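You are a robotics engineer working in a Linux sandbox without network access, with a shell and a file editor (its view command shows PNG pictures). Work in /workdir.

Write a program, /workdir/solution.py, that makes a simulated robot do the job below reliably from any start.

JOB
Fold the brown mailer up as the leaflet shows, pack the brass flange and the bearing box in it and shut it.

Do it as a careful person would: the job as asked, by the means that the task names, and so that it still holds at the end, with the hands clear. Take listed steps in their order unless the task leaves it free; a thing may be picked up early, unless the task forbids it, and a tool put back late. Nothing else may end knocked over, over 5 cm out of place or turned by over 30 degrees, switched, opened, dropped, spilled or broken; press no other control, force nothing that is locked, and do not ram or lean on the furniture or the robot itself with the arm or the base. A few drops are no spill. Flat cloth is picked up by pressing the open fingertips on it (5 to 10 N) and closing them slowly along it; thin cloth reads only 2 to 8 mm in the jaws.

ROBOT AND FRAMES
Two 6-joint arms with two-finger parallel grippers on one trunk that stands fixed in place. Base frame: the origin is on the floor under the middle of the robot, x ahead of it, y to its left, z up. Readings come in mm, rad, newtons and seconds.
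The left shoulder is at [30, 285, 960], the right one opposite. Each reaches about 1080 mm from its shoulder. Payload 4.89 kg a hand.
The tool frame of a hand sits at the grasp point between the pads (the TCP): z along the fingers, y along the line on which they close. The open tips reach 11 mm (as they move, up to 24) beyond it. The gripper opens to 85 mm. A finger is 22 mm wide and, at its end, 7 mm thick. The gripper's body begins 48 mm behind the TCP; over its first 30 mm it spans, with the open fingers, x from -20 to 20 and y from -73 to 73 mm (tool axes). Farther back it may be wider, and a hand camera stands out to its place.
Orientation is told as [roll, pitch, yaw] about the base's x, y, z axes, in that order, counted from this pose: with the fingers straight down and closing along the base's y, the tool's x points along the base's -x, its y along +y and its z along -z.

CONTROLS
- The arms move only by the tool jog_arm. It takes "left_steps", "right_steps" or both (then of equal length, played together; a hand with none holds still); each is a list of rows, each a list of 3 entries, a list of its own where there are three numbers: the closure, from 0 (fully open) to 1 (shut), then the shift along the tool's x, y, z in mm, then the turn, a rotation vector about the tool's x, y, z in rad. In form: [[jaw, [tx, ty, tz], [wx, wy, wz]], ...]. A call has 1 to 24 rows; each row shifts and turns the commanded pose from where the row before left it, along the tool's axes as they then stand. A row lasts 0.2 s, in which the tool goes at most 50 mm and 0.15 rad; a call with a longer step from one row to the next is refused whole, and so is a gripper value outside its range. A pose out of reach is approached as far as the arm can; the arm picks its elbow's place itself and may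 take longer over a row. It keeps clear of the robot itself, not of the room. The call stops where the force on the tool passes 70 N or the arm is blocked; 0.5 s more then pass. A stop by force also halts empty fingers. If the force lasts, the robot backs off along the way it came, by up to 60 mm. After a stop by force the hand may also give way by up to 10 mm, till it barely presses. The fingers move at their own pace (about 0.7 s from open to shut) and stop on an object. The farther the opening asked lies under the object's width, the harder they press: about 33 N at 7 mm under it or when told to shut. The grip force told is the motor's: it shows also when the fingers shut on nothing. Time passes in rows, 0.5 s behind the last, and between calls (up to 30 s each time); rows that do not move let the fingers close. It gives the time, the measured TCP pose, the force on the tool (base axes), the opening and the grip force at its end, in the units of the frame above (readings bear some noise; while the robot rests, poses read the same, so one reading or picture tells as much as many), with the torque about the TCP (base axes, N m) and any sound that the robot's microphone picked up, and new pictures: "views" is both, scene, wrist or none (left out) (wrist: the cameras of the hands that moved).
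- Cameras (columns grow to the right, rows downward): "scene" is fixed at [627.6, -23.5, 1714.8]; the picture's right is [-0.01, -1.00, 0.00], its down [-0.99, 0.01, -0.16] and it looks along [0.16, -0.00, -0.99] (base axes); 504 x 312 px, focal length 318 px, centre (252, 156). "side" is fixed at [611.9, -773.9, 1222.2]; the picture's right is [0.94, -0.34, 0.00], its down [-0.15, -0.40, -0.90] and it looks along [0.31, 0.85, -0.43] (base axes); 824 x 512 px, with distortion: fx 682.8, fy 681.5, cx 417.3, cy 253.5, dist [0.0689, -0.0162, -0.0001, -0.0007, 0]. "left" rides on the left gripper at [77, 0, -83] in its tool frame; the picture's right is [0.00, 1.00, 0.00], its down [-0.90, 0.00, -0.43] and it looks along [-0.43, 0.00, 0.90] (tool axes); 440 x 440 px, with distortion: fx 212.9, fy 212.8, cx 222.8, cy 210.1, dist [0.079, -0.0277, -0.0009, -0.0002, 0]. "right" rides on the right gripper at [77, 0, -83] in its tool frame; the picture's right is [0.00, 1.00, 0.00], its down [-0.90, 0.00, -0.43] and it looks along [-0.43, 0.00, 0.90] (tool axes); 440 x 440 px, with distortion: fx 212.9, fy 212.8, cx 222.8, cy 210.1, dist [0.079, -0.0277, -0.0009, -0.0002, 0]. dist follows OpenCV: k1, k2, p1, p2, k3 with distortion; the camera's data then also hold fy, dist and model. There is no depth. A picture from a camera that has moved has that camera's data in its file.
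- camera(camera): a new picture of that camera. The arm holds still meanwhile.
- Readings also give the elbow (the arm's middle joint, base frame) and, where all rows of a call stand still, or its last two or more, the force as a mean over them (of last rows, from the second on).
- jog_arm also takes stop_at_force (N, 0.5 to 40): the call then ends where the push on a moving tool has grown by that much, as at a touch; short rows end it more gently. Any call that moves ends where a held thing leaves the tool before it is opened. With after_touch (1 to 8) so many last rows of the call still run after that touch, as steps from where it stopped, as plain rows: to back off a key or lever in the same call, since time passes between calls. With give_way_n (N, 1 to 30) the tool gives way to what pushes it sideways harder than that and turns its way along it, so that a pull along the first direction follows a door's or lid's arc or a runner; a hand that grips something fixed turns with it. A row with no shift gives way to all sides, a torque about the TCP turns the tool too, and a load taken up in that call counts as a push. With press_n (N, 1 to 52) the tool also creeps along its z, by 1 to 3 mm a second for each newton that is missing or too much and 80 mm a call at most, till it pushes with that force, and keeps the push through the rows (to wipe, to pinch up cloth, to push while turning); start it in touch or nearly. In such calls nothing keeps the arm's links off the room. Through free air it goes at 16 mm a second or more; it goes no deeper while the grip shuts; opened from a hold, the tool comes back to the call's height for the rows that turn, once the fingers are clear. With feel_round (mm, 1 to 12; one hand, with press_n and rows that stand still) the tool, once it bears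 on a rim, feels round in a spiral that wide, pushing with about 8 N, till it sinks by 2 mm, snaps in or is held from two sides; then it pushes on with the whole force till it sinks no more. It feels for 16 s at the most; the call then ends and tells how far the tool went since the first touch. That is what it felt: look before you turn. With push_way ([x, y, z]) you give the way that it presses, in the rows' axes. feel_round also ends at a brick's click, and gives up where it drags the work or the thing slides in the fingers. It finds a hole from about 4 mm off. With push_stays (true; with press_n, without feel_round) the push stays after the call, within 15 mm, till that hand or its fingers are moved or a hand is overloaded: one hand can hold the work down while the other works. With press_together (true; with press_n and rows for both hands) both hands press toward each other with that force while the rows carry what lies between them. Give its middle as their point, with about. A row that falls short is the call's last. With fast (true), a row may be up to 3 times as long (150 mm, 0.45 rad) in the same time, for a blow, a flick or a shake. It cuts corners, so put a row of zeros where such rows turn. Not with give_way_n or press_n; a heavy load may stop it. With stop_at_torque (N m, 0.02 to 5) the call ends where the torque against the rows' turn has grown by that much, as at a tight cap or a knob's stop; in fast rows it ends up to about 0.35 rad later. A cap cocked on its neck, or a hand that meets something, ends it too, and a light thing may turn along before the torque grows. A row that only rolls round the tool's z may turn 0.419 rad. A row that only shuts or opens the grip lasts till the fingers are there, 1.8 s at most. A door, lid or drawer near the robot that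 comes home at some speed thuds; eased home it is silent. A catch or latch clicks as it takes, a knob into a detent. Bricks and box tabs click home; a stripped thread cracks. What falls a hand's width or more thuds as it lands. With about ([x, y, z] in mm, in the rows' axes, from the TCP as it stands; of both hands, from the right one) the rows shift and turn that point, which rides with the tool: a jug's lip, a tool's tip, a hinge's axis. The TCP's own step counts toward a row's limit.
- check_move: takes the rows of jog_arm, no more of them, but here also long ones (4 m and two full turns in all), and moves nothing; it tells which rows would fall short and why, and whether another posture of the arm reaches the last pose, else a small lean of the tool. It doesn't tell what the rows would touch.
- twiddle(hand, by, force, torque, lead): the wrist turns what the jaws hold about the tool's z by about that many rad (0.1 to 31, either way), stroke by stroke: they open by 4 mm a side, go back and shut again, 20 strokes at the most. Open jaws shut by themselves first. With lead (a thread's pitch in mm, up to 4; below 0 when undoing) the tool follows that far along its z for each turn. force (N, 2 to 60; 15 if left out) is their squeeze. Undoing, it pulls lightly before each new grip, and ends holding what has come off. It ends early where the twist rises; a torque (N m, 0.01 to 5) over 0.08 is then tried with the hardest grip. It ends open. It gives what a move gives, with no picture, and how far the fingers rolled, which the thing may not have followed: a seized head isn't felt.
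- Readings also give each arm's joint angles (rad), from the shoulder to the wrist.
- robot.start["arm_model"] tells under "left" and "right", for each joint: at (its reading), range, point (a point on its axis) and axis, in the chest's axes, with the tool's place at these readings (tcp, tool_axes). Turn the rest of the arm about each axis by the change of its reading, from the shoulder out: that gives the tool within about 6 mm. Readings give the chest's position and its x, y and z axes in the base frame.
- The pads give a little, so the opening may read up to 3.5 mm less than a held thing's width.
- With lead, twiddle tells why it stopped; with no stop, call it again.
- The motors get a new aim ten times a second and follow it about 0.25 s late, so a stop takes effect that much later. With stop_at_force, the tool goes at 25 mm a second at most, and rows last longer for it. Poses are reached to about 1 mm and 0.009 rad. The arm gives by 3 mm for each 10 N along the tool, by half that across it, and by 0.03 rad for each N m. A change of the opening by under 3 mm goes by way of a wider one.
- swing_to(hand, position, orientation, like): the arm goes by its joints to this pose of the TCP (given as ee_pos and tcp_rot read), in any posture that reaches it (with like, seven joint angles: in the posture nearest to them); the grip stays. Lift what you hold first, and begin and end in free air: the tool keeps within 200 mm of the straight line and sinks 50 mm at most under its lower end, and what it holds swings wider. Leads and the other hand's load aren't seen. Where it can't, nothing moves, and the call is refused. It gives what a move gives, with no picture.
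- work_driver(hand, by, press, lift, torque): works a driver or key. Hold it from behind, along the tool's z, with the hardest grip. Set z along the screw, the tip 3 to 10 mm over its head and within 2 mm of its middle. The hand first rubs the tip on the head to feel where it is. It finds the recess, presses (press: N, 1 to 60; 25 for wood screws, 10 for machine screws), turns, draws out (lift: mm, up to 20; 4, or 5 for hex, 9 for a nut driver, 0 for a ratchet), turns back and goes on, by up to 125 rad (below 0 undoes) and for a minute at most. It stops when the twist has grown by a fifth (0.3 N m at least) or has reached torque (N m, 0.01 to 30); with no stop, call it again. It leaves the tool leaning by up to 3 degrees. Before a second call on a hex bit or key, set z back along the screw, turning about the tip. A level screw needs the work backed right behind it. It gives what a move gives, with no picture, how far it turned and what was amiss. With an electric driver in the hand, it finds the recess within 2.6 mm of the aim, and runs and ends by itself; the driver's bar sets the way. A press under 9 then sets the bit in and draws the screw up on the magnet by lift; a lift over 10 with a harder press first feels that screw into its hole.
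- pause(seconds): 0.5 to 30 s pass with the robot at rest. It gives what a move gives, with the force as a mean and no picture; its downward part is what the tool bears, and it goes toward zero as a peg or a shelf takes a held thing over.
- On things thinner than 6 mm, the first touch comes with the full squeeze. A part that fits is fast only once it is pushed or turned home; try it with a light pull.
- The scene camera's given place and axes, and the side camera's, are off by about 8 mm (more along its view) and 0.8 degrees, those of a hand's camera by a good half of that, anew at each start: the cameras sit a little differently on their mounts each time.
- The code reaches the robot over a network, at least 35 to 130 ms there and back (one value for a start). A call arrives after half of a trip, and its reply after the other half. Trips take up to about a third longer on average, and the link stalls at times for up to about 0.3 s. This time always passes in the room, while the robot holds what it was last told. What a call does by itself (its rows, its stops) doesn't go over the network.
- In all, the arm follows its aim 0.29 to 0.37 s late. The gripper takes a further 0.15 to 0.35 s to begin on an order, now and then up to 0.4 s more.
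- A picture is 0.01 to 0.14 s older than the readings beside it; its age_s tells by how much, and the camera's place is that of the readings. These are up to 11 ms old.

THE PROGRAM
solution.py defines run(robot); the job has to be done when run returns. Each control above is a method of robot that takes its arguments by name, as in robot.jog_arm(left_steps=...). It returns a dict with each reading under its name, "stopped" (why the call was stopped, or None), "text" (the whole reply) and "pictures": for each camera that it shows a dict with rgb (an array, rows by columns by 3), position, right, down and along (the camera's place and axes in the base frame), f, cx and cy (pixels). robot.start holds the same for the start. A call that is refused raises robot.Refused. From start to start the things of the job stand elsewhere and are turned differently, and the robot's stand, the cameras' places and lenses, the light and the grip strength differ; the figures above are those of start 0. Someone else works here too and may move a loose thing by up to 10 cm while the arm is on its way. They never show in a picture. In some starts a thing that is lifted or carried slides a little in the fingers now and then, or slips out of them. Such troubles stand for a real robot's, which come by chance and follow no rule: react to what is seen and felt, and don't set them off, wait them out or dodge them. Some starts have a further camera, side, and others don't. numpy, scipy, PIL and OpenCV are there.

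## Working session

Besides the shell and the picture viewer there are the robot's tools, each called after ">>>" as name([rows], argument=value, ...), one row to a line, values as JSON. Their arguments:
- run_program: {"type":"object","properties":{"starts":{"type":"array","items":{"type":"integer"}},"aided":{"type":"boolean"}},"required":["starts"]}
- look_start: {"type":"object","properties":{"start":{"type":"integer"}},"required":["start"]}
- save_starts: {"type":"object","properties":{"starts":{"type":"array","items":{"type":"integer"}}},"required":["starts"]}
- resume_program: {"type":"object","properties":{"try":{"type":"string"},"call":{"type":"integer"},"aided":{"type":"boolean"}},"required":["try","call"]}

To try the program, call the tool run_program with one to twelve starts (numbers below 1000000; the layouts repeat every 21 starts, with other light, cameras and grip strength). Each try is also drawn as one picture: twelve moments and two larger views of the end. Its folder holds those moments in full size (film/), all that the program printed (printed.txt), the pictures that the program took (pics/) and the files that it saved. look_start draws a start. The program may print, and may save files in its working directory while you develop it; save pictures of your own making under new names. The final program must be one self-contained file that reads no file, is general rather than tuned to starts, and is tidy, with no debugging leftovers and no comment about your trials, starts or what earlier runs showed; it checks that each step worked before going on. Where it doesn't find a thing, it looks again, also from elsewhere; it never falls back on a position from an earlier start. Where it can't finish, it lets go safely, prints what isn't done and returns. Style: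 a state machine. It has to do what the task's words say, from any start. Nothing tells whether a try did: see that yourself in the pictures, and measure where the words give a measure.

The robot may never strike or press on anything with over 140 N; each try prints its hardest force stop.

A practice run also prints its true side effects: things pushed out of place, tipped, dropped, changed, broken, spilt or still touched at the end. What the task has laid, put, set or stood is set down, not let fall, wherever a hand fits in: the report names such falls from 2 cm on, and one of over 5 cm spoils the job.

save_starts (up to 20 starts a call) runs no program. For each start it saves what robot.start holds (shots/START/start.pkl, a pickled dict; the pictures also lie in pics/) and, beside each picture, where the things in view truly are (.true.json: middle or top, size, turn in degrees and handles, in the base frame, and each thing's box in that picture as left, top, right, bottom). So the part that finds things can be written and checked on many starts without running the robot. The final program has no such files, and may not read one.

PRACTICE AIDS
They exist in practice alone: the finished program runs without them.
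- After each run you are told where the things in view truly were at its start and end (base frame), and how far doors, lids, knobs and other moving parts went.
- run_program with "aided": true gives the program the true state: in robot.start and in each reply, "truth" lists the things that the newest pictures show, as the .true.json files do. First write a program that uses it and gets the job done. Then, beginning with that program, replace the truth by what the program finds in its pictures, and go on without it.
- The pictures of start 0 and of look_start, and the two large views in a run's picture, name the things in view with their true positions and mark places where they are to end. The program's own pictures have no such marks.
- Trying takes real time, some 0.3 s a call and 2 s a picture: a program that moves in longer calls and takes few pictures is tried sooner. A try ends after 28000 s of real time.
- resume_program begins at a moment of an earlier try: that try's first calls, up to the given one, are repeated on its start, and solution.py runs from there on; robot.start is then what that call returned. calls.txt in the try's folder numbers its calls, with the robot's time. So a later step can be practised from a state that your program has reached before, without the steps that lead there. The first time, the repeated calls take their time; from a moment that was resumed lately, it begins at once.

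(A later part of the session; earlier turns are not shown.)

```bash
cd /workdir && cat dev/p2_vision.py; cat dev/hooks.py
```

```text
# ---------------------------------------------------------------- the mailer's shape
# In the mailer's frame X runs to the right and Y toward the lid. "end" is a sign of X, "wall" a sign of Y.

CARD = 3.0
HINGE_Y, HINGE_Z, WALL_HEIGHT = 54.1, 1.5, 59.0
SIDE_X, EAR_X, WING_X, LID_LENGTH = 88.2, 84.8, 77.0, 104.5
MIDDLE = vec(0, 50, 0)                   # middle of the flat blank
BLANK_RADIUS = 233.0

Panel = namedtuple('Panel', 'parent hinge axis corners points outward')


def make_panel(parent, hinge, away, corners):
    """A panel of the flat blank that reaches from its crease in the direction away."""
    corners = np.array([(x, y, HINGE_Z) for x, y in corners], float)
    points, outward = [], []
    for a, b in zip(corners, np.roll(corners, -1, 0)):
        count = int(np.linalg.norm(b - a) / 6)
        points += [a + (b - a) * (k + 0.5) / count for k in range(count)]
        outward += [np.cross(unit(b - a), UP)] * count
    sense = np.sign(cv2.contourArea(corners[:, :2].astype(np.float32), True))
    return Panel(parent, vec(*hinge, HINGE_Z), np.cross(vec(*away, 0), UP), corners, np.array(points), sense * np.array(outward))


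def make_panels():
    def across_x(*half):
        return list(half) + [(-x, y) for x, y in half[::-1]]

    def across_y(end, *half):
        return [(end * x, y) for x, y in half] + [(end * x, -y) for x, y in half[::-1]]
    panels = {
        'floor': make_panel(None, (0, 0), (0, 1), across_x((88.2, -54.1), (88.2, 54.1))),
        ('wall', -1): make_panel('floor', (0, -HINGE_Y), (0, -1),
                                 across_x((3, -103.5), (8, -107), (10, -113.1), (85, -113.1), (85, -54.1))),
        ('wall', 1): make_panel('floor', (0, HINGE_Y), (0, 1), across_x((85, 54.1), (85, 113.1))),
        'lid': make_panel(('wall', 1), (0, 113.1), (0, 1), across_x((77, 113.1), (77, 217.6))),
        'tuck': make_panel('lid', (0, 217.6), (0, 1), across_x((75, 217.6), (75, 250), (70, 263), (57, 270)))}
    for end in (-1, 1):
        for wall in (-1, 1):
            panels['ear', wall, end] = make_panel(('wall', wall), (end * EAR_X, 0), (end, 0), [
                (end * x, wall * y) for x, y in ((85, 111), (109, 109.5), (134.5, 95.5), (134.5, 61.5), (131, 57.3), (85, 57))])
        panels['wing', end] = make_panel('lid', (end * WING_X, 0), (end, 0), [
            (end * (WING_X + d), 113.1 + s) for s, d in ((3, 0), (7, 15), (16, 29), (30, 41), (47, 49), (82, 49), (100, 0))])
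        panels['outer', end] = make_panel('floor', (end * SIDE_X, 0), (end, 0), across_y(end, (88.2, 55.5), (147.2, 55.5)))
        panels['top', end] = make_panel(('outer', end), (end * 147.2, 0), (end, 0), across_y(end, (147.2, 55), (154, 55)))
        panels['inner', end] = make_panel(('top', end), (end * 154, 0), (end, 0), across_y(
            end, (154, 52), (211, 48.5), (211, 37), (214, 36), (214, 20.5), (211, 19.5)))
    return panels


PANELS = make_panels()


class Mailer(Frame):
    """The mailer's place, and how far each panel is folded (degrees)."""

    def __init__(self, x, y, yaw, folds=None):
        super().__init__(x, y, yaw)
        self.folds = {name: 0.0 for name in PANELS} | (folds or {})

    def changed(self, folds=None, by=(0, 0, 0)):
        return Mailer(self.origin[0] + by[0], self.origin[1] + by[1], self.yaw + by[2], self.folds | (folds or {}))

    def placed_panels(self):
        """Each panel with the turn and shift that take it from the flat blank to the base frame."""
        places = {None: (self.Q, self.origin)}
        for name, panel in PANELS.items():
            R, t = places[panel.parent]
            fold = turn(panel.axis, self.folds[name])
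            places[name] = R @ fold, t + R @ (panel.hinge - fold @ panel.hinge)
            yield (panel, *places[name])

    def faces(self):
        return [(panel.corners + z * UP) @ R.T + t for panel, R, t in self.placed_panels() for z in (-CARD / 2, 0, CARD / 2)]

    def rim(self):
        """Points along all panels' edges, with the directions out of the panel and off its face."""
        parts = [(panel.points @ R.T + t, panel.outward @ R.T, np.tile(R[:, 2], (len(panel.points), 1)))
                 for panel, R, t in self.placed_panels()]
        return [np.concatenate(part) for part in zip(*parts)]


# ---------------------------------------------------------------- pictures

def sample(image, uv):
    uv = np.asarray(uv, np.float32)
    return cv2.remap(image, uv[..., 0], uv[..., 1], cv2.INTER_LINEAR)


class Plan:
    """A patch of a level plane cut into square cells; rows run along base x, columns along base y."""

    def __init__(self, middle, reach, cell, height):
        self.cell = cell
        x, y = (m + cell * np.arange(-int(r / cell), int(r / cell) + 1) for m, r in zip(middle, reach))
        self.points = np.stack(np.meshgrid(x, y, [TABLE + height], indexing='ij'), -1)[:, :, 0]


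class View:
    """A picture freed of distortion, with its colours taken relative to the table's grey."""

    def __init__(self, name, picture, errors, fingertip=None):
        self.name, self.errors = name, errors
        self.position = vec(*picture['position'])
        self.axes = np.array([picture[k] for k in ('right', 'down', 'along')], float)
        self.focal, self.centre = vec(picture['f'], picture.get('fy', picture['f'])), vec(picture['cx'], picture['cy'])
        lens = np.array([[self.focal[0], 0, self.centre[0]], [0, self.focal[1], self.centre[1]], [0, 0, 1]])
        dist = np.asarray(picture.get('dist', np.zeros(5)), float)
        rgb = cv2.undistort(np.asarray(picture['rgb'], np.float32), lens, dist)
        self.valid = cv2.erode((cv2.undistort(np.ones(rgb.shape[:2], np.float32), lens, dist) > 0.99).astype(np.float32), None)
        if fingertip is not None:
            self.valid[int(self.project(fingertip)[1]) - 6:] = 0
        darkest = rgb.min(2) * self.valid
        white = np.median(rgb[darkest >= np.percentile(darkest[self.valid > 0], 90)], 0)
        r, g, b = cv2.split(cv2.GaussianBlur(rgb / white, None, 0.7))
        self.light, self.tan = (r + g + b) / 3, r - b
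        self.warm, self.yellow = (r - b) / (r + g + b + 0.15), (2 * g - r - b) / (r + g + b + 0.15)
        self.card = np.clip((self.warm - 0.07) / 0.04, -1, 1) * self.valid

    def project(self, points, error=None):
        """error: how far the camera is from where it is said to be (mm, then degrees, in its own axes)."""
        error = self.errors[self.name] if error is None else error
        seen = ((points - self.position) @ self.axes.T - error[:3]) @ cv2.Rodrigues(np.radians(error[3:]))[0]
        return seen[..., :2] / np.maximum(seen[..., 2:], 1) * self.focal + self.centre

    def from_above(self, image, plan):
        return sample(image * self.valid, self.project(plan.points))

    def silhouette(self, mailer, zoom=1):
        mask = np.zeros(np.multiply(self.valid.shape, zoom), np.uint8)
        for face in mailer.faces():
            corners = (np.clip(self.project(face), -2000, 2000) + 0.5) * zoom - 0.5
            cv2.fillPoly(mask, [np.round(16 * corners).astype(np.int32)], 1, shift=4)
        return mask

    def match_outline(self, mailer, reach):
        """Pairs the rim points on the mailer's outline with the nearest card edges within reach (px).

        Returns their indices, the face they lie on, the outline's normals, the edges' places, and which were found.
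        """
        points, outward, off = mailer.rim()
        uv = self.project(points)
        along = self.project(points + np.cross(outward, off)) - uv
        normal = along[:, ::-1] * (1, -1) / (np.linalg.norm(along, axis=1, keepdims=True) + 1e-9)
        normal *= np.sign(np.sum(normal * (self.project(points + outward) - uv), 1))[:, None]
        face = np.sign(np.sum(normal * (self.project(points + off) - uv), 1))[:, None] * CARD / 2
        uv = self.project(points + face * off)
        probes = uv[:, None] + normal[:, None] * vec(-3, -1.5, 1, 2.5, 4)[:, None]
        covered = sample(self.silhouette(mailer, 2).astype(np.float32), 2 * probes + 0.5) > 0.5
        index = np.flatnonzero((covered == (1, 1, 0, 0, 0)).all(1) & (sample(self.valid, probes) > 0.99).all(1))
        if not len(index):
            return index, face[index], normal[index], uv[index], np.zeros(0, bool)
        face, normal, uv = face[index], normal[index], uv[index]
        steps = np.arange(-reach, reach + 0.1, 0.25)

        def profile(image, shift):
            return sample(image, uv[:, None] + normal[:, None] * (steps + shift)[:, None])
        fall = profile(self.tan, -1) - profile(self.tan, 1)
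        edge = (fall >= np.roll(fall, 1, 1)) & (fall >= np.roll(fall, -1, 1)) & (fall > 0.02)
        edge &= (profile(self.card, -2.5) > 0) & (profile(self.card, 2.5) < 0)
        edge[:, [0, -1]] = False
        best = np.argmax(edge * fall / (1 + (steps / reach) ** 2), 1)
        return index, face, normal, uv + normal * steps[best, None], edge.any(1)


def fit_mailer(views, mailer, free=(), calibrate=False, reaches=(12, 8, 5, 3, 3)):
    """Fits the mailer's place, the folds in free and, if asked, the cameras' errors to the card's outline.

    Returns the mailer and the share of its outline that the pictures bear out.
    """
    errors = views[0].errors
    cameras = sorted({view.name for view in views}) if calibrate else []
    spread = np.concatenate([[50, 50, 20], [4] * len(free)]
                            + [np.repeat((3, 0.3), 3) * (2 if name == 'scene' else 1) for name in cameras])
    first = np.concatenate([np.zeros(3), [mailer.folds[name] for name in free]] + [np.zeros(6) for _ in cameras])
    x = first.copy()

    def unpack(x):
        return (mailer.changed(dict(zip(free, x[3:])), x[:3]),
                errors | dict(zip(cameras, x[3 + len(free):].reshape(-1, 6))))

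    def misses(x):
        shape, error = unpack(x)
        points, _, off = shape.rim()
        return np.concatenate([np.sum(normal * (view.project(points[i] + face * off[i], error[view.name]) - edge), 1)
                               for view, (i, face, normal, edge, _) in zip(views, matches)])
    for reach in reaches:
        matches = [view.match_outline(unpack(x)[0], reach) for view in views]
        found = np.concatenate([match[4] for match in matches])
        if found.sum() < 30:
            return mailer, 0.0
        miss = misses(x)
        slope = np.stack([(misses(x + 0.05 * e) - miss) / 0.05 for e in np.eye(len(x))], 1)
        step = np.zeros(len(x))
        for _ in range(6):
            weight = found / (1 + ((miss + slope @ step) / (reach / 5)) ** 2)
            step = -np.linalg.solve(slope.T * weight @ slope + np.diag(spread ** -2.0),
                                    slope.T * weight @ miss + (x - first) / spread ** 2)
        x += step
        errors.update(unpack(x)[1])
    return unpack(x)[0], float(np.mean(found & (np.abs(misses(x)) < 1.5)))


def search_mailer(views, mailer, reach, turns):
    """Coarse search: slides the mailer's silhouette over the table, up to reach (x, y) away, at each of the turns."""
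    wide, near = (Plan(mailer.origin[:2], np.add(r, 400), 4, CARD) for r in (reach, (0, 0)))
    cards = [view.from_above(view.card, wide) for view in views]
    best = -np.inf, mailer
    for angle in turns:
        score = 0
        for view, card in zip(views, cards):
            inside = sample(view.silhouette(mailer.changed(by=(0, 0, angle))).astype(np.float32), view.project(near.points))
            score = score + cv2.matchTemplate(card, 2 * inside - cv2.dilate(inside, None, iterations=6), cv2.TM_CCORR)
        shift = (np.unravel_index(np.argmax(score), score.shape) - (np.array(score.shape) - 1) / 2) * wide.cell
        if score.max() > best[0]:
            best = score.max(), mailer.changed(by=(*shift, angle))
    return best[1]


def likeliest(views, shapes):
    """Of these mailers, the one that covers most card and least else; the first one wins a near tie."""
    scores = [sum(np.sum(view.card * view.silhouette(shape)) for view in views) for shape in shapes]
    return shapes[int(np.argmax(scores)) if max(scores) > scores[0] + 40 else 0]


Item = namedtuple('Item', 'name width height')
BEARING_BOX, FLANGE = Item('bearing box', 56, 18), Item('brass flange', 54, 10)


def find_item(views, item, middle, reach, floor=0.0):
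    """The blue or brass patch of the item's size within reach (x, y) of middle, or None."""
    plan = Plan(middle, reach, 1.0, floor + item.height / 2)
    best, place = 30, None
    for view in views:
        colour = -0.07 - view.warm if item is BEARING_BOX else view.yellow - 0.045
        mask = cv2.morphologyEx((view.from_above(colour, plan) > 0).astype(np.uint8), cv2.MORPH_OPEN, np.ones((2, 2)))
        mask = cv2.morphologyEx(mask, cv2.MORPH_CLOSE, cv2.getStructuringElement(cv2.MORPH_ELLIPSE, (25, 25)))
        for contour in cv2.findContours(mask, cv2.RETR_EXTERNAL, cv2.CHAIN_APPROX_SIMPLE)[0]:
            centre, sides, angle = cv2.minAreaRect(contour)
            misfit = np.abs(np.subtract(sides, item.width + 2)).sum()
            if misfit < best and cv2.contourArea(contour) > 0.6 * sides[0] * sides[1]:
                best, place = misfit, Frame(*(plan.points[0, 0, :2] + centre[::-1]), -angle)
    return place


def find_table_edge(views, x, reach):
    """Base x of the table's front edge, where the dark floor ends: the sharpest rise in brightness near x."""
    plan = Plan((x, 30), (reach, 380), 1.0, 0)
    rise = 0
    for view in views:
        light, bare = view.from_above(view.light, plan), view.from_above(view.card, plan) < -0.99
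        rise = rise + np.sum((light[6:] - light[:-6]) * (bare[6:] & bare[:-6]), 1)
    return float(plan.points[3 + np.argmax(rise), 0, 0])


def find_bare_table(views, plan):
    """The cells of the plan in which a picture shows the table's plain grey."""
    bare = np.zeros(plan.points.shape[:2], np.uint8)
    for view in views:
        plain = cv2.morphologyEx(view.light, cv2.MORPH_GRADIENT, np.ones((3, 3))) < 0.07
        bare |= view.from_above(plain & (view.light > 0.68) & (np.abs(view.warm) < 0.035), plan) > 0.99
    return bare


def look_pose(target, z, x=(-1, 0, 0), distance=330.0):
    """A pose from which the hand's camera has the target in the middle of what the fingers leave free."""
    R = axes(z, x)
    return Pose(target - distance * R[:, 2] + (0.12 * (distance + 83) - 77) * R[:, 0], R, 1.0)


class Eyes:
    """Takes the pictures and keeps the cameras' errors."""

    def __init__(self, arms):
        self.arms = arms
        self.errors = {name: np.zeros(6) for name in ('scene', *HANDS)}

    def take(self, camera):
        picture = self.arms.robot.camera(camera=camera)['pictures'][camera]
        fingertip = backed(self.arms.measured(camera), -tip_length(0)).p if camera in HANDS else None
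        return View(camera, picture, self.errors, fingertip)

    def overhead(self):
        """The scene camera's picture, with the arms drawn out of it."""
        for hand in HANDS:
            self.arms.swing(hand, Pose(vec(330, 500 * SIDE[hand], 1000), DOWN, 1.0))
        return [self.take('scene')]

    def from_both_sides(self, target, rounds=((0, 330),)):
        """Pictures from both hands, a pair for each roll of the wrists and distance in rounds."""
        views = []
        for roll, distance in rounds:
            for hand in HANDS:
                z = (0.45, -0.5 * SIDE[hand], -1)
                self.arms.swing(hand, look_pose(target, z, turn(z, roll) @ (-1, 0, 0), distance))
            views += [self.take(hand) for hand in HANDS]
        return views


# ---- dev only
import pickle, traceback
np.set_printoptions(suppress=True, precision=1, linewidth=200)
TR, LOG, LOUD = {}, [], []
def note(*a):
    LOG.append(' '.join(str(x) for x in a))
def _short(n):
    if isinstance(n, str): return n
    return n[0] + ''.join('+' if k > 0 else '-' for k in n[1:])
def _tname(n):
    if isinstance(n, str): return {'tuck': 'tuck flap'}.get(n, n)
    side = 'right' if n[-1] > 0 else 'left'
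    if n[0] == 'wall': return 'back wall' if n[1] > 0 else 'front wall'
    if n[0] == 'ear': return f"{side} {'back' if n[1] > 0 else 'front'} ear"
    return side + {'wing': ' lid wing', 'outer': ' outer wall', 'top': ' wall top', 'inner': ' inner wall'}[n[0]]
_call = Arms.call
CALLS = [0]
def call(self, control, **k):
    why = _call(self, control, **k); CALLS[0] += 1
    if why and 'as was asked' not in why: note('   STOP', CALLS[0], why[:90])
    for l in self.reply['text'].splitlines():
        if 'heard' in l or 'short' in l: note('   ', CALLS[0], l[:120])
    if control == 'pause': note('    pause', CALLS[0], *[self.force(h) for h in HANDS])
    LOUD.append(f"{CALLS[0]} {control[:5]} " + ' | '.join(f"{h[0]} p={self.measured(h).p} g={self.gap(h):.1f} F={self.force(h)}" for h in HANDS if h + '_steps' in k or k.get('hand') == h or np.linalg.norm(self.force(h)) > 3) + (' ' + why[:60] if why else ''))
    if control == 'jog_arm':
        for h in HANDS:
            if np.linalg.norm(self.force(h)) > 35: note('    FORCE', CALLS[0], h, self.force(h))
    return why
Arms.call = call
_look = Job.look
def look(self, expected=None, free=()):
    b = _look(self, expected, free)
    sup = fit_mailer(self.views, b, reaches=(3,))[1]
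    o = f"  look c{CALLS[0]} t={self.arms.reply['clock']:.0f} {b.origin[:2] - (self.edge, 0)} {b.yaw:.1f} q={sup:.2f}"
    if '' in TR: o += f" err={b.origin[:2] - TR['']['centre'][:2]} {wrap(b.yaw - TR['']['yaw']):.1f}"
    o += ' ' + ' '.join(f"{_short(n)}={b.folds[n]:.0f}" + (f"/{TR[_tname(n)]['now']:.0f}" if _tname(n) in TR else '') for n in free)
    o += ' | ' + ' '.join(f"{_short(n)}={TR[_tname(n)]['now']:.0f}" for n in PANELS if n not in free and _tname(n) in TR and abs(TR[_tname(n)]['now'] - b.folds[n]) > 4)
    note(o)
    return b
Job.look = look
_find = find_item
def find_item(views, item, *a):
    p = _find(views, item, *a)
    note('  item', item.name[:7], views[0].name, None if p is None else p.origin[:2],
         f"err={p.origin[:2] - TR[item.name]['centre'][:2]} {wrap(p.yaw - TR[item.name]['yaw'], 90):.0f}" if p is not None and item.name in TR else '')
    return p
STOP_AT = None
def _wrap(name):
    f = getattr(Job, name)
    def g(self):
        if name == STOP_AT: return None
        note(name, f'c{CALLS[0]}')
        pickle.dump(dict(state=name, box=self.box and (*self.box.origin[:2], self.box.yaw, self.box.folds), edge=self.edge, errors=self.eyes.errors, done=self.done,
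                         work=self.work and (*self.work.origin[:2], self.work.yaw)), open(f'state_{CALLS[0]}.pkl', 'wb'))
        try: r = f(self)
        except Trouble as t:
            note('  TROUBLE', CALLS[0], str(t)[:70], *[self.box.local(self.arms.measured(h).p) for h in HANDS if self.box]); raise
        if name == 'survey':
            note('  edge', self.edge, 'err', self.box.origin[:2] - TR['']['centre'][:2] if '' in TR else '', *self.eyes.errors.values())
        return r
    setattr(Job, name, g)
for _n in 'survey clear_table drag back_wall front_wall turn_round ears sides move_in pack wings lid'.split(): _wrap(_n)
class _Robot:
    def __init__(self, r): self.r = r
    def __getattr__(self, k): return getattr(self.r, k)
    def camera(self, **k):
        reply = self.r.camera(**k); CALLS[0] += 1
        for t in reply.get('truth', []):
            TR[t['name'].replace('brown mailer', '').strip()] = t
        return reply
RESUME = None
def run(robot):
    robot = _Robot(robot)
    try:
        if RESUME:
            st = pickle.loads(RESUME[1]); CALLS[0] = RESUME[0] + 1
            robot.start = robot.pause(seconds=0.5)
            job = Job(robot)
            job.box, job.edge, job.done, job.work = Mailer(*st['box']), st['edge'], st['done'], Frame(*st['work'])
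            job.at_edge, job.on_table = Frame(job.edge + 12, 0, -90), Frame(job.edge + 58, -30, -90)
            job.eyes.errors.update(st['errors'])
            for h in HANDS: job.arms.aim[h] = opened(job.arms.aim[h], 0 if job.arms.gap(h) < 1.5 else job.arms.gap(h))
            if 'trial' in globals(): trial(job)
            else: job.run(st['state'])
        else: Job(robot).run()
    except Exception:
        note(traceback.format_exc()); print(traceback.format_exc()[-600:])
    open('log.txt', 'w').write('\n'.join(LOG) + '\n')
    open('loud.txt', 'w').write('\n'.join(LOUD) + '\n')
```

```bash
cd /workdir; ls runs/047_start16 runs/047_start16/film; cat runs/047_start16/printed.txt
```

```text
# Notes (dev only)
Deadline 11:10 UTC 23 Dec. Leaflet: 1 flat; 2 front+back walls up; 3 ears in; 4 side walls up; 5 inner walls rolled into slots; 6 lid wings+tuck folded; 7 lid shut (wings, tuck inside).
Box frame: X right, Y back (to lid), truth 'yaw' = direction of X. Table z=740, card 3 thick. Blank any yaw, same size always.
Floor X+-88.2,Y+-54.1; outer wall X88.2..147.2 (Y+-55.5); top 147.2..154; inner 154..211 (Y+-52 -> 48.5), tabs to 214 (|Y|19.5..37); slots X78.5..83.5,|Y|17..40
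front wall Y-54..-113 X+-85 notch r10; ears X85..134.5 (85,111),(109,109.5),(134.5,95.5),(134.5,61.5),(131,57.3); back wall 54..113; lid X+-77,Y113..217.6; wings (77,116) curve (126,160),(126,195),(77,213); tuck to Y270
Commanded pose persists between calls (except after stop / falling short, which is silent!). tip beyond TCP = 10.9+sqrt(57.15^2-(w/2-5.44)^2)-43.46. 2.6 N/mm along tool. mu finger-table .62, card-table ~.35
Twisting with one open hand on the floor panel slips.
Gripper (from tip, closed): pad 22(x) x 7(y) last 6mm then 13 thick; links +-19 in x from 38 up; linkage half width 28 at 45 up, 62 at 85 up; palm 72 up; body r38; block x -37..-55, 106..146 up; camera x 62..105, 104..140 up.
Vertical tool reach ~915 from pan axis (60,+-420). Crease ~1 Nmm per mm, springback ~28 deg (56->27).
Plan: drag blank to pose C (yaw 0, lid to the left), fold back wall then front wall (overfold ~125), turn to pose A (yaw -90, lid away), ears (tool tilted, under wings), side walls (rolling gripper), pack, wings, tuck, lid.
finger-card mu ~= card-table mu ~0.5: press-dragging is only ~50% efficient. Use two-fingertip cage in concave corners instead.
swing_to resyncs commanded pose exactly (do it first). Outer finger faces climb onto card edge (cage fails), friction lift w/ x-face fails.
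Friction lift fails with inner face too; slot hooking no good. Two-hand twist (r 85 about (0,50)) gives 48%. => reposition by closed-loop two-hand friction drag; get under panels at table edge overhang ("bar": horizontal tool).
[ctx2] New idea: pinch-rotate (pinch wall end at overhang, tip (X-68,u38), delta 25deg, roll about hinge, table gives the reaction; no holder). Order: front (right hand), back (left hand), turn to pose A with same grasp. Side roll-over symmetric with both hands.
Horizontal forward tool needs flipped wrist (wrist1 limit 273; wrist3 +-175) => pinch-rotate dropped. Use hold + tilted finger (spiral from under tuck end / wall edge). Table edge is parallel to y. Start 8 edge x~583.
dev build: cat dev/core.py dev/dbg.py dev/steps.py dev/mN.py > solution.py ; dev/fake.py = kinematic check
runs/047_start16:
calls.txt
film
film.png
log.txt
loud.txt
pics
printed.txt
solution.py
state_0.pkl
state_110.pkl
state_131.pkl
state_144.pkl
state_167.pkl
state_190.pkl
state_22.pkl
state_232.pkl
state_265.pkl
state_278.pkl
state_304.pkl
state_316.pkl
state_342.pkl
state_365.pkl
state_400.pkl
state_431.pkl
state_45.pkl
state_462.pkl
state_493.pkl
state_51.pkl
state_524.pkl
state_63.pkl
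state_71.pkl
state_79.pkl
state_81.pkl

runs/047_start16/film:
00_0s.png
01_34s.png
02_65s.png
03_112s.png
04_162s.png
05_266s.png
06_371s.png
07_540s.png
08_604s.png
09_708s.png
10_875s.png
11_987s.png
lid: the lid does not stay shut
lid: the lid does not stay shut
lid: the lid does not stay shut
lid: the lid does not stay shut
lid: the lid does not stay shut
lid: the lid does not stay shut
Not finished: gave up at "lid"; this step and those after it are not done.
```

```bash
cd /workdir && cut -c1-230 runs/047_start16/log.txt | tail -42; echo; awk '$1>=342 && $1<=402' runs/047_start16/loud.txt | cut -c1-200
```

```text
  look c316 t=568 [ 57.6 -29. ] -90.4 q=0.92 err=[-0.4  1. ] -0.4 wall+=80/85 lid=7/1 wing+=4/0 wing-=5/0 | ear--=90 ear+-=89 ear-+=90 ear++=89
pack c316
  item bearing left [637.6   8. ] err=[ 4.6 -1. ] -1
  item brass f left None 
  item brass f scene [ 640.6 -332.2] err=[-0.4 -0.2] 3
  item brass f right [ 640.6 -331.7] err=[-0.4  0.3] 21
  item brass f right [ 642.3 -332.4] err=[ 1.3 -0.4] 21
  look c342 t=608 [ 57.5 -28.8] -90.4 q=0.90 err=[-0.5  1.2] -0.4 wall+=79/85 lid=8/1 wing+=6/0 wing-=6/0 | ear--=90 ear+-=89 ear-+=90 ear++=89
pack c342
  item bearing left [637.5   7.7] err=[ 4.5 -1.3] -1
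  item brass f left [637.5 -52.3] err=[0.5 2.7] -15
wings c342
  look c365 t=655 [ 59.5 -30.1] -90.6 q=0.88 err=[-0.5  0.9] -0.6 wall+=85/85 lid=-2/-1 wing+=97/97 wing-=95/95 | ear--=90 ear+-=89 ear-+=90 ear++=89
lid c365
    pause 390 [-0.  -0.1  0. ] [ 3.3 -2.9 12.1]
  look c400 t=721 [ 60. -31.] -90.8 q=0.93 err=[-1.  1.] 0.2 lid=56/53 tuck=24/31 | wall+=85 ear--=89 ear+-=89 ear-+=89 ear++=89
  TROUBLE 400 the lid does not stay shut [-359.2 -122.4  220.4] [ 300.6 -113.9  221.4]
lid c400
  look c405 t=727 [ 60.5 -31.2] -90.8 q=0.94 err=[-0.5  0.8] 0.2 wall+=92/85 lid=53/53 tuck=30/31 | ear--=89 ear+-=89 ear-+=89 ear++=89
    pause 421 [-0.  -0.  -0.1] [ 2.3 -2.  10.8]
  look c431 t=774 [ 58.6 -30.9] -89.3 q=0.96 err=[-1.4  0.1] -0.3 lid=56/54 tuck=22/27 | wall+=85 ear--=89 ear+-=89 ear-+=89 ear++=89
  TROUBLE 431 the lid does not stay shut [-360.8 -110.5  221. ] [ 296.7 -120.8  222.6]
lid c431
  look c436 t=780 [ 59.4 -30.6] -89.2 q=0.96 err=[-0.6  0.4] -0.2 wall+=91/85 lid=54/54 tuck=26/27 | ear--=89 ear+-=89 ear-+=89 ear++=89
    pause 452 [ 0.2  0.1 -0.1] [ 2.3  0.  11.2]
  look c462 t=827 [ 57.  -28.9] -88.8 q=0.92 err=[-2.   2.1] 0.2 lid=56/54 tuck=24/26 | wall+=85 ear--=89 ear+-=89 ear-+=89 ear++=89
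  TROUBLE 462 the lid does not stay shut [-362.4 -107.1  220.1] [ 299.4 -121.3  219.7]
lid c462
  look c467 t=832 [ 57.5 -30.8] -88.9 q=0.96 err=[-1.5  0.2] 0.1 wall+=91/85 lid=54/54 tuck=30/26 | ear--=89 ear+-=89 ear-+=89 ear++=89
    pause 483 [ 0.  -0.1 -0.1] [ 2.1  0.8 10.9]
  look c493 t=881 [ 55.5 -29.8] -88.4 q=0.96 err=[-1.5  1.2] -0.4 lid=56/54 tuck=22/26 | wall+=85 ear--=89 ear+-=89 ear-+=89 ear++=89
  TROUBLE 493 the lid does not stay shut [-361.3 -105.1  220.9] [ 297.7 -120.7  219.5]
lid c493
  look c498 t=886 [ 55.8 -30.6] -88.3 q=0.96 err=[-1.2  0.4] -0.3 wall+=91/85 lid=54/54 tuck=24/26 | ear--=89 ear+-=89 ear-+=89 ear++=89
    pause 514 [ 0.3  0.1 -0.1] [ 2.2 -1.5 10.6]
  look c524 t=934 [ 53.6 -30.4] -87.6 q=0.96 err=[-1.4  0.6] 0.4 lid=56/54 tuck=22/26 | wall+=85 ear--=89 ear+-=89 ear-+=89 ear++=89
  TROUBLE 524 the lid does not stay shut [-366.4  -97.6  218.1] [ 294.9 -125.2  220.6]
lid c524
  look c529 t=939 [ 54.2 -30.6] -87.6 q=0.96 err=[-0.8  0.4] 0.4 wall+=92/85 lid=54/54 tuck=23/26 | ear--=89 ear+-=89 ear-+=89 ear++=89
    pause 545 [ 0.2 -0.  -0.2] [ 2.5 -1.  11.4]
  look c555 t=987 [ 52.3 -30.3] -87.0 q=0.96 err=[-0.7  0.7] 0.0 lid=57/54 tuck=22/26 | wall+=85 ear--=89 ear+-=89 ear-+=89 ear++=89
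  TROUBLE 555 the lid does not stay shut [-365.7  -90.8  216.8] [ 293.8 -125.9  220.2]

342 jog_a l p=[520.8 331.4 957.8] g=0.0 F=[ 0.4 -0.8  0.5] | r p=[ 520.4 -331.1  959.5] g=0.0 F=[ 0.8  0.7 -0.4]
343 jog_a l p=[521.1 331.4 957.7] g=29.8 F=[-0.1 -0.1  0. ]
344 swing l p=[700.  153.9 957.8] g=29.8 F=[ 1.  -0.1  0. ]
345 jog_a r p=[ 520.6 -331.   959.6] g=30.2 F=[-0.1 -0.  -0.1]
346 swing r p=[ 697.2 -211.6  958.9] g=30.2 F=[ 0.3  0.4 -0.5]
347 jog_a l p=[701.8  84.3 873.7] g=29.8 F=[0.  0.2 0.5] | r p=[ 700.1 -142.5  873.7] g=30.2 F=[-0.4  0.3  0.2]
348 jog_a l p=[701.7  83.9 873.8] g=2.8 F=[-0.6 -0.6  0.5] | r p=[ 699.9 -141.9  873.1] g=2.6 F=[-0.4  0.5  0.2]
349 jog_a l p=[669.8  46.8 876.3] g=2.8 F=[0.4 0.7 0.7] | r p=[ 668.8 -104.9  875.5] g=2.6 F=[ 0.  -1.1 -1.8]
350 jog_a l p=[675.4  65.6 874.9] g=24.3 F=[0.1 0.1 0. ] | r p=[ 673.4 -123.8  876.1] g=24.1 F=[ 0.  -0.2  0.3]
351 jog_a l p=[633.8  91.8 938.8] g=24.3 F=[ 0.  -0.6 -0.1] | r p=[ 632.2 -148.3  940. ] g=24.1 F=[ 0.3  0.3 -0.4]
352 jog_a l p=[696.7 156.2 919.2] g=29.9 F=[0.  0.8 0.4] | r p=[ 695.1 -213.2  920.6] g=30.2 F=[-0.3  0.1 -0.1]
353 jog_a l p=[694.5  44.2 875.5] g=30.4 F=[-0.1  0.4  1. ] | r p=[ 693.6 -102.9  875.5] g=30.2 F=[-1.1 -1.1  0. ]
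354 jog_a l p=[697.4  42.  875.1] g=21.1 F=[1.3 1.5 1.2] | r p=[696.1 -99.9 874.6] g=22.7 F=[-0.9 -0.5  0.3]
355 jog_a l p=[699.9  41.8 874.8] g=18.1 F=[-0.8  1.   0.1] | r p=[ 699.2 -100.7  874.9] g=16.1 F=[ 0.5 -0.6 -0.4]
356 jog_a l p=[701.8  42.5 874.9] g=7.1 F=[0.  0.6 0.1] | r p=[ 700.  -100.8  874.5] g=7.5 F=[ 0.1 -0.2  0.2]
357 jog_a l p=[694.9  41.7 875.2] g=29.9 F=[-0.2  1.1 -0. ] | r p=[694.2 -99.4 874.7] g=29.5 F=[-0.6 -0.7  0.5]
358 jog_a l p=[697.4 159.5 922.1] g=29.9 F=[ 0.   0.9 -0.8] | r p=[ 694.8 -218.5  922.6] g=29.5 F=[ 1.3 -0.3 -0.4]
359 swing l p=[520.2 330.4 959.5] g=29.9 F=[0.2 0.1 0.2]
360 swing r p=[ 520.4 -329.8  960.5] g=29.5 F=[-0.3 -0.9  0. ]
361 swing l p=[ 537.8  113.1 1073. ] g=29.9 F=[-0.3 -0.1 -0.1]
362 swing r p=[ 537.6 -170.1 1073.5] g=29.5 F=[0.7 0.2 0.7]
365 jog_a l p=[520.3 331.3 961.4] g=0.1 F=[ 0.6 -0.1  0.2] | r p=[ 519.9 -330.6  960.9] g=0.0 F=[-0.1  0.6 -0.6]
366 swing l p=[770.1 119.7 867.5] g=0.1 F=[ 0.4 -0.2  0.8]
367 jog_a l p=[728.7  18.4 797.7] g=0.1 F=[0.5 0.3 0.4]
368 jog_a l p=[717.   18.3 802.4] g=0.1 F=[-0.8  0.4  0.1]
369 jog_a r p=[ 519.3 -331.5 1020.4] g=0.0 F=[ 0.2  0.1 -1. ]
370 jog_a r p=[ 519.3 -331.4 1020.5] g=34.0 F=[ 0.1  0.2 -0.1]
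371 swing r p=[720.9 -30.8 997.7] g=34.0 F=[-0.4  1.  -0.7]
372 jog_a r p=[713.4 -30.5 942.3] g=34.0 F=[ 0.  -0.1  0.2]
373 jog_a r p=[713.6 -30.4 942. ] g=3.4 F=[ 0.2 -0.1 -0. ]
374 jog_a r p=[664.6 -30.4 903.1] g=2.7 F=[-0.7  2.4  5.3]
375 jog_a r p=[594.5 -29.8 884. ] g=2.7 F=[-5.6 -0.2 10.1]
376 jog_a r p=[627.2 -30.1 912.7] g=24.2 F=[-0.1  0.1 -0.3]
377 jog_a r p=[571.3 -29.3 931.2] g=24.2 F=[ 0.3 -0.9  1. ]
378 jog_a r p=[648.3 -29.2 972.7] g=78.3 F=[0.2 0.1 0. ]
379 jog_a r p=[647.7 -30.  901.4] g=78.3 F=[-0.2 -0.2 -0.5]
380 jog_a r p=[595.5 -29.3 881.4] g=79.0 F=[0.8 0.7 2.3]
381 jog_a r p=[606.8 -29.4 884.6] g=56.3 F=[0.1 0.3 1.2]
382 jog_a r p=[604.2 -29.4 875.9] g=56.3 F=[ 0.5 -0.9  2. ]
383 jog_a r p=[605.  -29.3 870.9] g=50.4 F=[-2.4  1.   2.4]
384 jog_a r p=[607.1 -29.5 868.1] g=43.9 F=[-2.4  0.4  2.5]
385 jog_a r p=[611.4 -29.6 867.2] g=36.8 F=[-2.   0.3  2.8]
386 jog_a r p=[603.3 -29.6 849.4] g=38.2 F=[ 0.  -2.  13.1]
387 jog_a r p=[589.3 -30.1 854.4] g=50.0 F=[ 0.4 -0.4  1.4]
388 jog_a r p=[583.5 -29.5 831. ] g=50.3 F=[-0.4 -1.3  3.4]
389 jog_a r p=[586.4 -29.5 823. ] g=52.4 F=[ 3.3 -3.1 12.7]
390 pause r p=[585.8 -29.5 822.4] g=51.8 F=[ 3.3 -2.9 12.1]
391 jog_a r p=[583.6 -29.8 832.3] g=50.0 F=[ 0.1 -0.1  1.6]
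392 jog_a r p=[583.  -32.1 931.3] g=50.0 F=[0.  0.7 0.2]
393 swing r p=[ 519.3 -330.3  960.1] g=50.0 F=[-0.5  0.4 -0.4]
394 jog_a l p=[769.7 119.5 868.7] g=0.1 F=[-0.5 -0.2 -0.3]
395 swing l p=[520.  330.3 959.6] g=0.1 F=[0.3 0.1 0.4]
396 swing l p=[ 540.3  111.4 1072.5] g=0.1 F=[ 0.2 -0.1  0.5]
397 swing r p=[ 539.5 -171.5 1073.6] g=50.0 F=[0.3 0.3 1. ]
400 jog_a l p=[520.8 329.9 960.4] g=0.1 F=[-0.2  0.   0.5] | r p=[ 519.9 -329.9  961.4] g=0.0 F=[ 0.4  0.3 -0.8]
401 swing l p=[ 540.   111.1 1072.6] g=0.1 F=[-0.1  0.2  0.3]
402 swing r p=[ 540.5 -172.4 1073.6] g=0.0 F=[ 0.7  0.5 -0.6]
```

```bash
cd /workdir && for s in 7 11 12 13 14 17 18 19; do echo == $s; grep -A6 -E '^(wings|lid) ' runs/047_start$s/log.txt | grep -v '^--' | cut -c1-200; done; ls runs/047_start16/pics | tail -30
```

```text
== 7
wings c338
  look c361 t=673 [ 62.5 -30.1] -89.1 q=0.95 err=[ 0.5 -0.1] 0.9 wall+=84/84 lid=-0/0 wing+=94/93 wing-=93/93 | ear--=90 ear+-=89 ear-+=90 ear++=89
lid c361
    pause 386 [ 0.   0.  -0.1] [-0.3  0.   4.9]
  look c396 t=742 [ 59.5 -30.5] -88.0 q=1.00 err=[-0.5 -0.5] 0.0 lid=92/91 tuck=90/1 | wall+=84 ear--=90 ear+-=90 ear-+=90 ear++=89
== 11
wings c354
  look c377 t=683 [ 63.1 -25.9] -90.5 q=0.96 err=[1.1 1.1] -0.5 wall+=86/86 lid=-1/-1 wing+=94/94 wing-=93/92 | ear--=90 ear+-=89 ear-+=90 ear++=89 inner+=85
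lid c377
   STOP 397 stopped in row 2 (right hand): the held thing left the tool; the commanded pose is now the
    pause 403 [ 0.   0.1 -0.1] [ 3.7 -2.6 14. ]
  look c413 t=752 [ 67.5 -25.5] -90.7 q=0.91 err=[0.5 0.5] 0.3 lid=55/53 tuck=22/46 | wall+=86 ear--=90 ear+-=89 ear-+=90 ear++=89 inner+=86
  TROUBLE 413 the lid does not stay shut [-353.6 -229.   219.1] [ 308.  -223.5  218.8]
lid c413
  look c418 t=758 [ 68.1 -25.5] -90.9 q=0.90 err=[1.1 0.5] 0.1 wall+=92/86 lid=52/53 tuck=29/46 | ear--=90 ear+-=89 ear-+=90 ear++=89 inner+=86
    pause 434 [-0.  -0.   0.1] [-0.5 -0.4  4.6]
  look c444 t=808 [ 65.7 -25.2] -90.4 q=0.97 err=[0.7 0.8] -0.4 lid=92/91 tuck=90/46 | wall+=86 ear--=90 ear+-=89 ear-+=90 ear++=90 inner+=86
== 12
wings c347
  look c370 t=698 [ 63.1 -26.1] -90.3 q=0.94 err=[ 1.1 -0.1] -0.3 wall+=86/85 lid=-0/-0 wing+=95/94 wing-=94/94 | ear--=90 ear+-=89 ear-+=90 ear++=89
lid c370
   STOP 390 stopped in row 2 (right hand): the held thing left the tool; the commanded pose is now the
    pause 396 [ 0.  -0.2 -0.1] [-0.2 -0.5  5.2]
  look c406 t=765 [ 60.1 -24.4] -90.3 q=0.97 err=[0.1 0.6] -0.3 lid=92/91 tuck=90/1 | wall+=85 ear--=90 ear+-=89 ear-+=90 ear++=90
== 13
wings c343
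  look c366 t=698 [ 64.6 -28.1] -89.4 q=0.92 err=[ 0.6 -0.1] -0.4 wall+=85/85 lid=1/0 wing+=97/94 wing-=93/92 | ear--=90 ear+-=89 ear-+=90 ear++=89
lid c366
   STOP 387 stopped in row 5 (right hand): the held thing left the tool; the commanded pose is now the
    pause 392 [0. 0. 0.] [-0.1 -0.6  5.5]
  look c402 t=766 [ 64.9 -24.8] -89.4 q=0.99 err=[0.9 0.2] -0.4 lid=92/91 tuck=90/1 | wall+=85 ear--=90 ear+-=90 ear-+=90 ear++=89
== 14
== 17
wings c366
  look c389 t=730 [ 61.5 -21.2] -90.4 q=0.96 err=[-0.5 -0.2] -0.4 wall+=84/85 lid=0/-0 wing+=93/93 wing-=91/91 | ear--=90 ear+-=89 ear-+=90 ear++=89
lid c389
   STOP 409 stopped in row 2 (right hand): the held thing left the tool; the commanded pose is now the
    pause 415 [-0.1  0.1  0.1] [0.2 0.8 6. ]
  look c425 t=803 [ 55.9 -20.5] -90.6 q=1.00 err=[-1.1 -0.5] -0.6 lid=92/91 tuck=90/1 | wall+=85 ear--=90 ear+-=89 ear-+=90 ear++=90
== 18
wings c331
  look c354 t=690 [ 64.4 -29.8] -90.8 q=0.93 err=[0.4 0.2] -0.8 wall+=87/86 lid=-1/0 wing+=93/92 wing-=95/93 | ear--=90 ear+-=89 ear-+=90 ear++=89
lid c354
    pause 379 [ 0.1 -0.1 -0.1] [-0.2 -0.2  5.5]
  look c389 t=763 [ 57.9 -29.1] -90.7 q=0.94 err=[-1.1  0.9] 0.3 lid=92/91 tuck=90/1 | wall+=86 ear--=90 ear+-=89 ear-+=90 ear++=90
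== 19
wings c341
  look c364 t=658 [ 64.  -28.1] -89.2 q=0.95 err=[ 1.  -0.1] -0.2 wall+=87/86 lid=-1/-0 wing+=94/92 wing-=93/93 | ear--=90 ear+-=89 ear-+=90 ear++=89
lid c364
   STOP 385 stopped in row 5 (right hand): the held thing left the tool; the commanded pose is now the
    pause 390 [ 0.   0.  -0.1] [ 0.1 -1.   5.9]
  look c400 t=725 [ 56.8 -28.7] -88.5 q=0.97 err=[-1.2 -0.7] 0.5 lid=92/91 tuck=90/1 | wall+=86 ear--=90 ear+-=90 ear-+=90 ear++=89
483_right.json
483_right.png
509_left.json
509_left.png
510_right.json
510_right.png
515_left.json
515_left.png
516_right.json
516_right.png
542_left.json
542_left.png
543_right.json
543_right.png
547_left.json
547_left.png
548_right.json
548_right.png
574_left.json
574_left.png
575_right.json
575_right.png
579_left.json
579_left.png
580_right.json
580_right.png
606_left.json
606_left.png
607_right.json
607_right.png
```

```bash
cd /workdir && for s in 7 11 12 13 17 18 19; do echo == $s; c=$(grep -m1 -E '^lid c' runs/047_start$s/log.txt | sed 's/lid c//'); awk -v c=$c '$1>=c+9 && $1<=c+28' runs/047_start$s/loud.txt | cut -c1-140 | tail -n +7 | head -13; done; ls runs/047_start16/pics | grep png | tail -32 | tr '\n' ' '
```

```text
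== 7
376 jog_a r p=[699.4 -31.  880.9] g=78.8 F=[1.2 1.9 2. ]
377 jog_a r p=[711.8 -30.9 884.6] g=52.9 F=[-0.   0.1  1.3]
378 jog_a r p=[709.  -31.1 875.8] g=56.8 F=[-1.   0.3  1.6]
379 jog_a r p=[709.9 -30.9 870.7] g=50.4 F=[-2.3 -1.7  1.6]
380 jog_a r p=[712.3 -31.3 867.7] g=44.1 F=[-2.4  0.1  2.6]
381 jog_a r p=[716.9 -31.  868.1] g=38.1 F=[-1.3 -1.   3.7]
382 jog_a r p=[706.9 -30.5 843.9] g=37.4 F=[-2.2 -0.5  5.3]
383 jog_a r p=[694.  -31.2 853.8] g=50.7 F=[ 1.4 -0.1  1.2]
384 jog_a r p=[688.5 -31.  829.4] g=50.4 F=[-1.1 -0.7  2.1]
385 jog_a r p=[688.4 -31.  818.9] g=50.5 F=[-0.2  0.2  5.2]
386 pause r p=[688.3 -31.  818.9] g=50.5 F=[-0.3  0.   4.9]
387 jog_a r p=[688.2 -31.6 831.8] g=50.2 F=[0.5 0.1 0. ]
388 jog_a r p=[687.8 -31.5 931.9] g=50.2 F=[-0.7 -0.1 -0.1]
== 11
392 jog_a r p=[698.5 -25.7 881.3] g=79.2 F=[0.9 0.3 1.2]
393 jog_a r p=[710.5 -26.1 884.5] g=55.9 F=[ 0.2 -0.1  1.3]
394 jog_a r p=[708.5 -25.7 876.1] g=56.1 F=[0.4 0.8 1.2]
395 jog_a r p=[710.3 -26.3 870.3] g=50.8 F=[-1.   1.2  2.2]
396 jog_a r p=[712.3 -26.9 867.8] g=46.0 F=[-1.2 -0.7  1.9]
397 jog_a r p=[715.2 -26.2 867.8] g=36.4 F=[-2.8  0.2  2.5] stopped in row 2 (right hand): the held thing left the tool;
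398 jog_a r p=[715.5 -25.9 866.2] g=36.4 F=[-1.6 -1.9  2.8]
399 jog_a r p=[706.7 -25.6 845.9] g=44.0 F=[-1.9  0.1  8.5]
400 jog_a r p=[694.5 -26.1 853.6] g=50.3 F=[0.8 0.1 1.3]
401 jog_a r p=[687.7 -25.6 828.5] g=50.3 F=[-0.4  0.2  1.5]
402 jog_a r p=[690.1 -25.8 823.3] g=52.6 F=[ 3.6 -2.6 14.7]
403 pause r p=[689.9 -25.7 822.9] g=51.9 F=[ 3.7 -2.6 14. ]
404 jog_a r p=[687.6 -25.6 831.3] g=50.7 F=[-0.5 -1.   1.6]
== 12
385 jog_a r p=[599.1 -26.  881.6] g=78.7 F=[ 3.3 -0.1  1.5]
386 jog_a r p=[610.3 -26.4 883.3] g=56.2 F=[-0.1  0.5  1.4]
387 jog_a r p=[608.  -26.  875.4] g=56.2 F=[ 0.2 -0.2  1.1]
388 jog_a r p=[609.2 -26.9 870.3] g=50.3 F=[-1.9 -1.2  2.4]
389 jog_a r p=[611.4 -25.7 867.4] g=42.8 F=[-2.8 -1.   3.1]
390 jog_a r p=[614.5 -26.2 866.9] g=37.0 F=[-1.5 -0.8  1.1] stopped in row 2 (right hand): the held thing left the tool;
391 jog_a r p=[615.9 -25.9 866.3] g=36.5 F=[-3.8 -1.   2.9]
392 jog_a r p=[606.6 -25.9 843.5] g=37.5 F=[-3.   0.4  5.2]
393 jog_a r p=[593.6 -25.6 852.5] g=49.9 F=[ 0.6 -0.2  1.2]
394 jog_a r p=[588.6 -26.1 828.6] g=49.9 F=[-1.   0.   1.4]
395 jog_a r p=[588.8 -26.1 818.9] g=51.0 F=[-0.6 -1.3  5. ]
396 pause r p=[588.7 -26.1 818.9] g=51.0 F=[-0.2 -0.5  5.2]
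397 jog_a r p=[587.7 -25.7 831.4] g=49.9 F=[0.1 0.  0.5]
== 13
381 jog_a r p=[602.  -28.4 882.8] g=78.2 F=[0.8 1.2 2.9]
382 jog_a r p=[612.7 -28.2 885.1] g=56.9 F=[0.4 0.6 1.5]
383 jog_a r p=[611.1 -28.3 875.6] g=56.9 F=[-0.7  0.6  1.6]
384 jog_a r p=[611.8 -28.2 870.5] g=50.1 F=[-2.2  2.   2.2]
385 jog_a r p=[613.  -27.5 867.7] g=43.6 F=[-1.7 -0.6  1.9]
386 jog_a r p=[617.3 -27.5 867.3] g=35.9 F=[-3.4  0.8  2.9]
387 jog_a r p=[612.9 -29.  860.6] g=37.0 F=[0.1 0.8 1.1] stopped in row 5 (right hand): the held thing left the tool;
388 jog_a r p=[609.5 -28.5 844.6] g=37.1 F=[-4.2 -0.8  3.6]
389 jog_a r p=[596.9 -29.  854.4] g=50.3 F=[ 2.2 -0.1  2.6]
390 jog_a r p=[590.7 -29.2 829.1] g=49.8 F=[-0.6  0.9  1. ]
391 jog_a r p=[589.7 -28.  818.9] g=50.3 F=[ 0.3 -0.5  5.1]
392 pause r p=[589.7 -28.  818.9] g=50.3 F=[-0.1 -0.6  5.5]
393 jog_a r p=[591.3 -27.4 833. ] g=50.0 F=[-0.3  0.4 -0.4]
== 17
404 jog_a r p=[648.6 -21.4 882.1] g=78.8 F=[0.5 0.3 2.2]
405 jog_a r p=[660.1 -21.4 884.4] g=55.9 F=[0.3 0.6 1.3]
406 jog_a r p=[657.3 -21.1 875.4] g=55.9 F=[-0.5 -0.6  0.9]
407 jog_a r p=[658.8 -21.3 870.6] g=50.6 F=[-1.3  1.5  2.9]
408 jog_a r p=[660.8 -22.3 867.7] g=43.5 F=[-2.6 -0.8  2.1]
409 jog_a r p=[665.2 -22.  868.9] g=35.5 F=[0.1 0.1 1.7] stopped in row 2 (right hand): the held thing left the tool;
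410 jog_a r p=[664.6 -22.  866.7] g=36.6 F=[-3.6 -0.7  2.8]
411 jog_a r p=[655.2 -20.7 844.3] g=37.7 F=[-3.6 -0.9  4.1]
412 jog_a r p=[642.3 -20.5 854.3] g=49.6 F=[0.6 0.1 1.2]
413 jog_a r p=[637.1 -21.1 828.5] g=49.6 F=[-0.9  1.7  3.1]
414 jog_a r p=[637.7 -21.1 818.6] g=50.0 F=[-0.3  1.1  5.8]
415 pause r p=[637.7 -21.1 818.6] g=50.0 F=[0.2 0.8 6. ]
416 jog_a r p=[636.5 -21.6 831.5] g=49.5 F=[-0.3 -0.6  0.4]
== 18
369 jog_a r p=[698.5 -28.6 881. ] g=78.8 F=[0.4 2.  3.3]
370 jog_a r p=[710.1 -28.5 884.7] g=56.6 F=[0.6 0.4 0.7]
371 jog_a r p=[708.  -28.8 876.2] g=56.6 F=[-0.8  0.6  0.9]
372 jog_a r p=[708.6 -28.6 871.3] g=50.6 F=[-2.3  0.1  2.7]
373 jog_a r p=[711.5 -29.2 868.5] g=43.7 F=[-2.8  2.2  2.7]
374 jog_a r p=[715.3 -29.6 867.9] g=38.1 F=[-1.6  0.3  2.3]
375 jog_a r p=[705.8 -28.3 844.3] g=38.1 F=[-3.6  0.2  4.4]
376 jog_a r p=[692.9 -28.2 853.9] g=50.5 F=[1.5 0.1 1.4]
377 jog_a r p=[687.6 -28.5 829. ] g=50.1 F=[-0.3  0.   1.9]
378 jog_a r p=[687.8 -28.3 819. ] g=51.1 F=[ 0.2 -0.1  5.6]
379 pause r p=[687.7 -28.3 819. ] g=51.1 F=[-0.2 -0.2  5.5]
380 jog_a r p=[687.4 -28.3 831.4] g=50.0 F=[-0.9  0.2  0.8]
381 jog_a r p=[687.  -27.5 930.8] g=50.0 F=[-0.4  0.1  1. ]
== 19
379 jog_a r p=[598.  -27.8 880.2] g=79.1 F=[ 0.6 -0.6  1.6]
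380 jog_a r p=[610.4 -27.9 883.5] g=56.1 F=[0.1 0.2 1.6]
381 jog_a r p=[607.2 -27.9 874.6] g=56.1 F=[-0.4 -0.3  1.9]
382 jog_a r p=[608.  -28.2 869.8] g=50.3 F=[-1.7  0.7  3. ]
383 jog_a r p=[609.2 -28.6 866.2] g=43.6 F=[-0.7 -0.1  2.2]
384 jog_a r p=[613.5 -28.9 866.7] g=37.5 F=[-0.7 -2.5  2. ]
385 jog_a r p=[608.8 -28.8 859.8] g=36.6 F=[-2.5  0.6  1.9] stopped in row 5 (right hand): the held thing left the tool;
386 jog_a r p=[605.9 -28.4 842.7] g=37.6 F=[-5.3 -0.6  4.3]
387 jog_a r p=[594.7 -28.5 852.5] g=50.0 F=[ 1.9 -0.2  1.6]
388 jog_a r p=[587.4 -29.9 828.4] g=50.0 F=[ 1.5 -0.2  1.8]
389 jog_a r p=[587.5 -28.9 818.7] g=50.0 F=[-0.9 -1.5  5.9]
390 pause r p=[587.5 -28.8 818.7] g=50.0 F=[ 0.1 -1.   5.9]
391 jog_a r p=[588.4 -28.6 829.7] g=49.7 F=[-0.1 -0.6 -0.5]
345_right.png 356_left.png 357_right.png 362_scene.png 366_right.png 368_right.png 384_left.png 385_right.png 408_left.png 409_right.png 445_left.png 446_right.png 450_left.png 451_right.png 477_left.png 478_right.png 482_left.png 483_right.png 509_left.png 510_right.png 515_left.png 516_right.png 542_left.png 543_right.png 547_left.png 548_right.png 574_left.png 575_right.png 579_left.png 580_right.png 606_left.png 607_right.png 
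```

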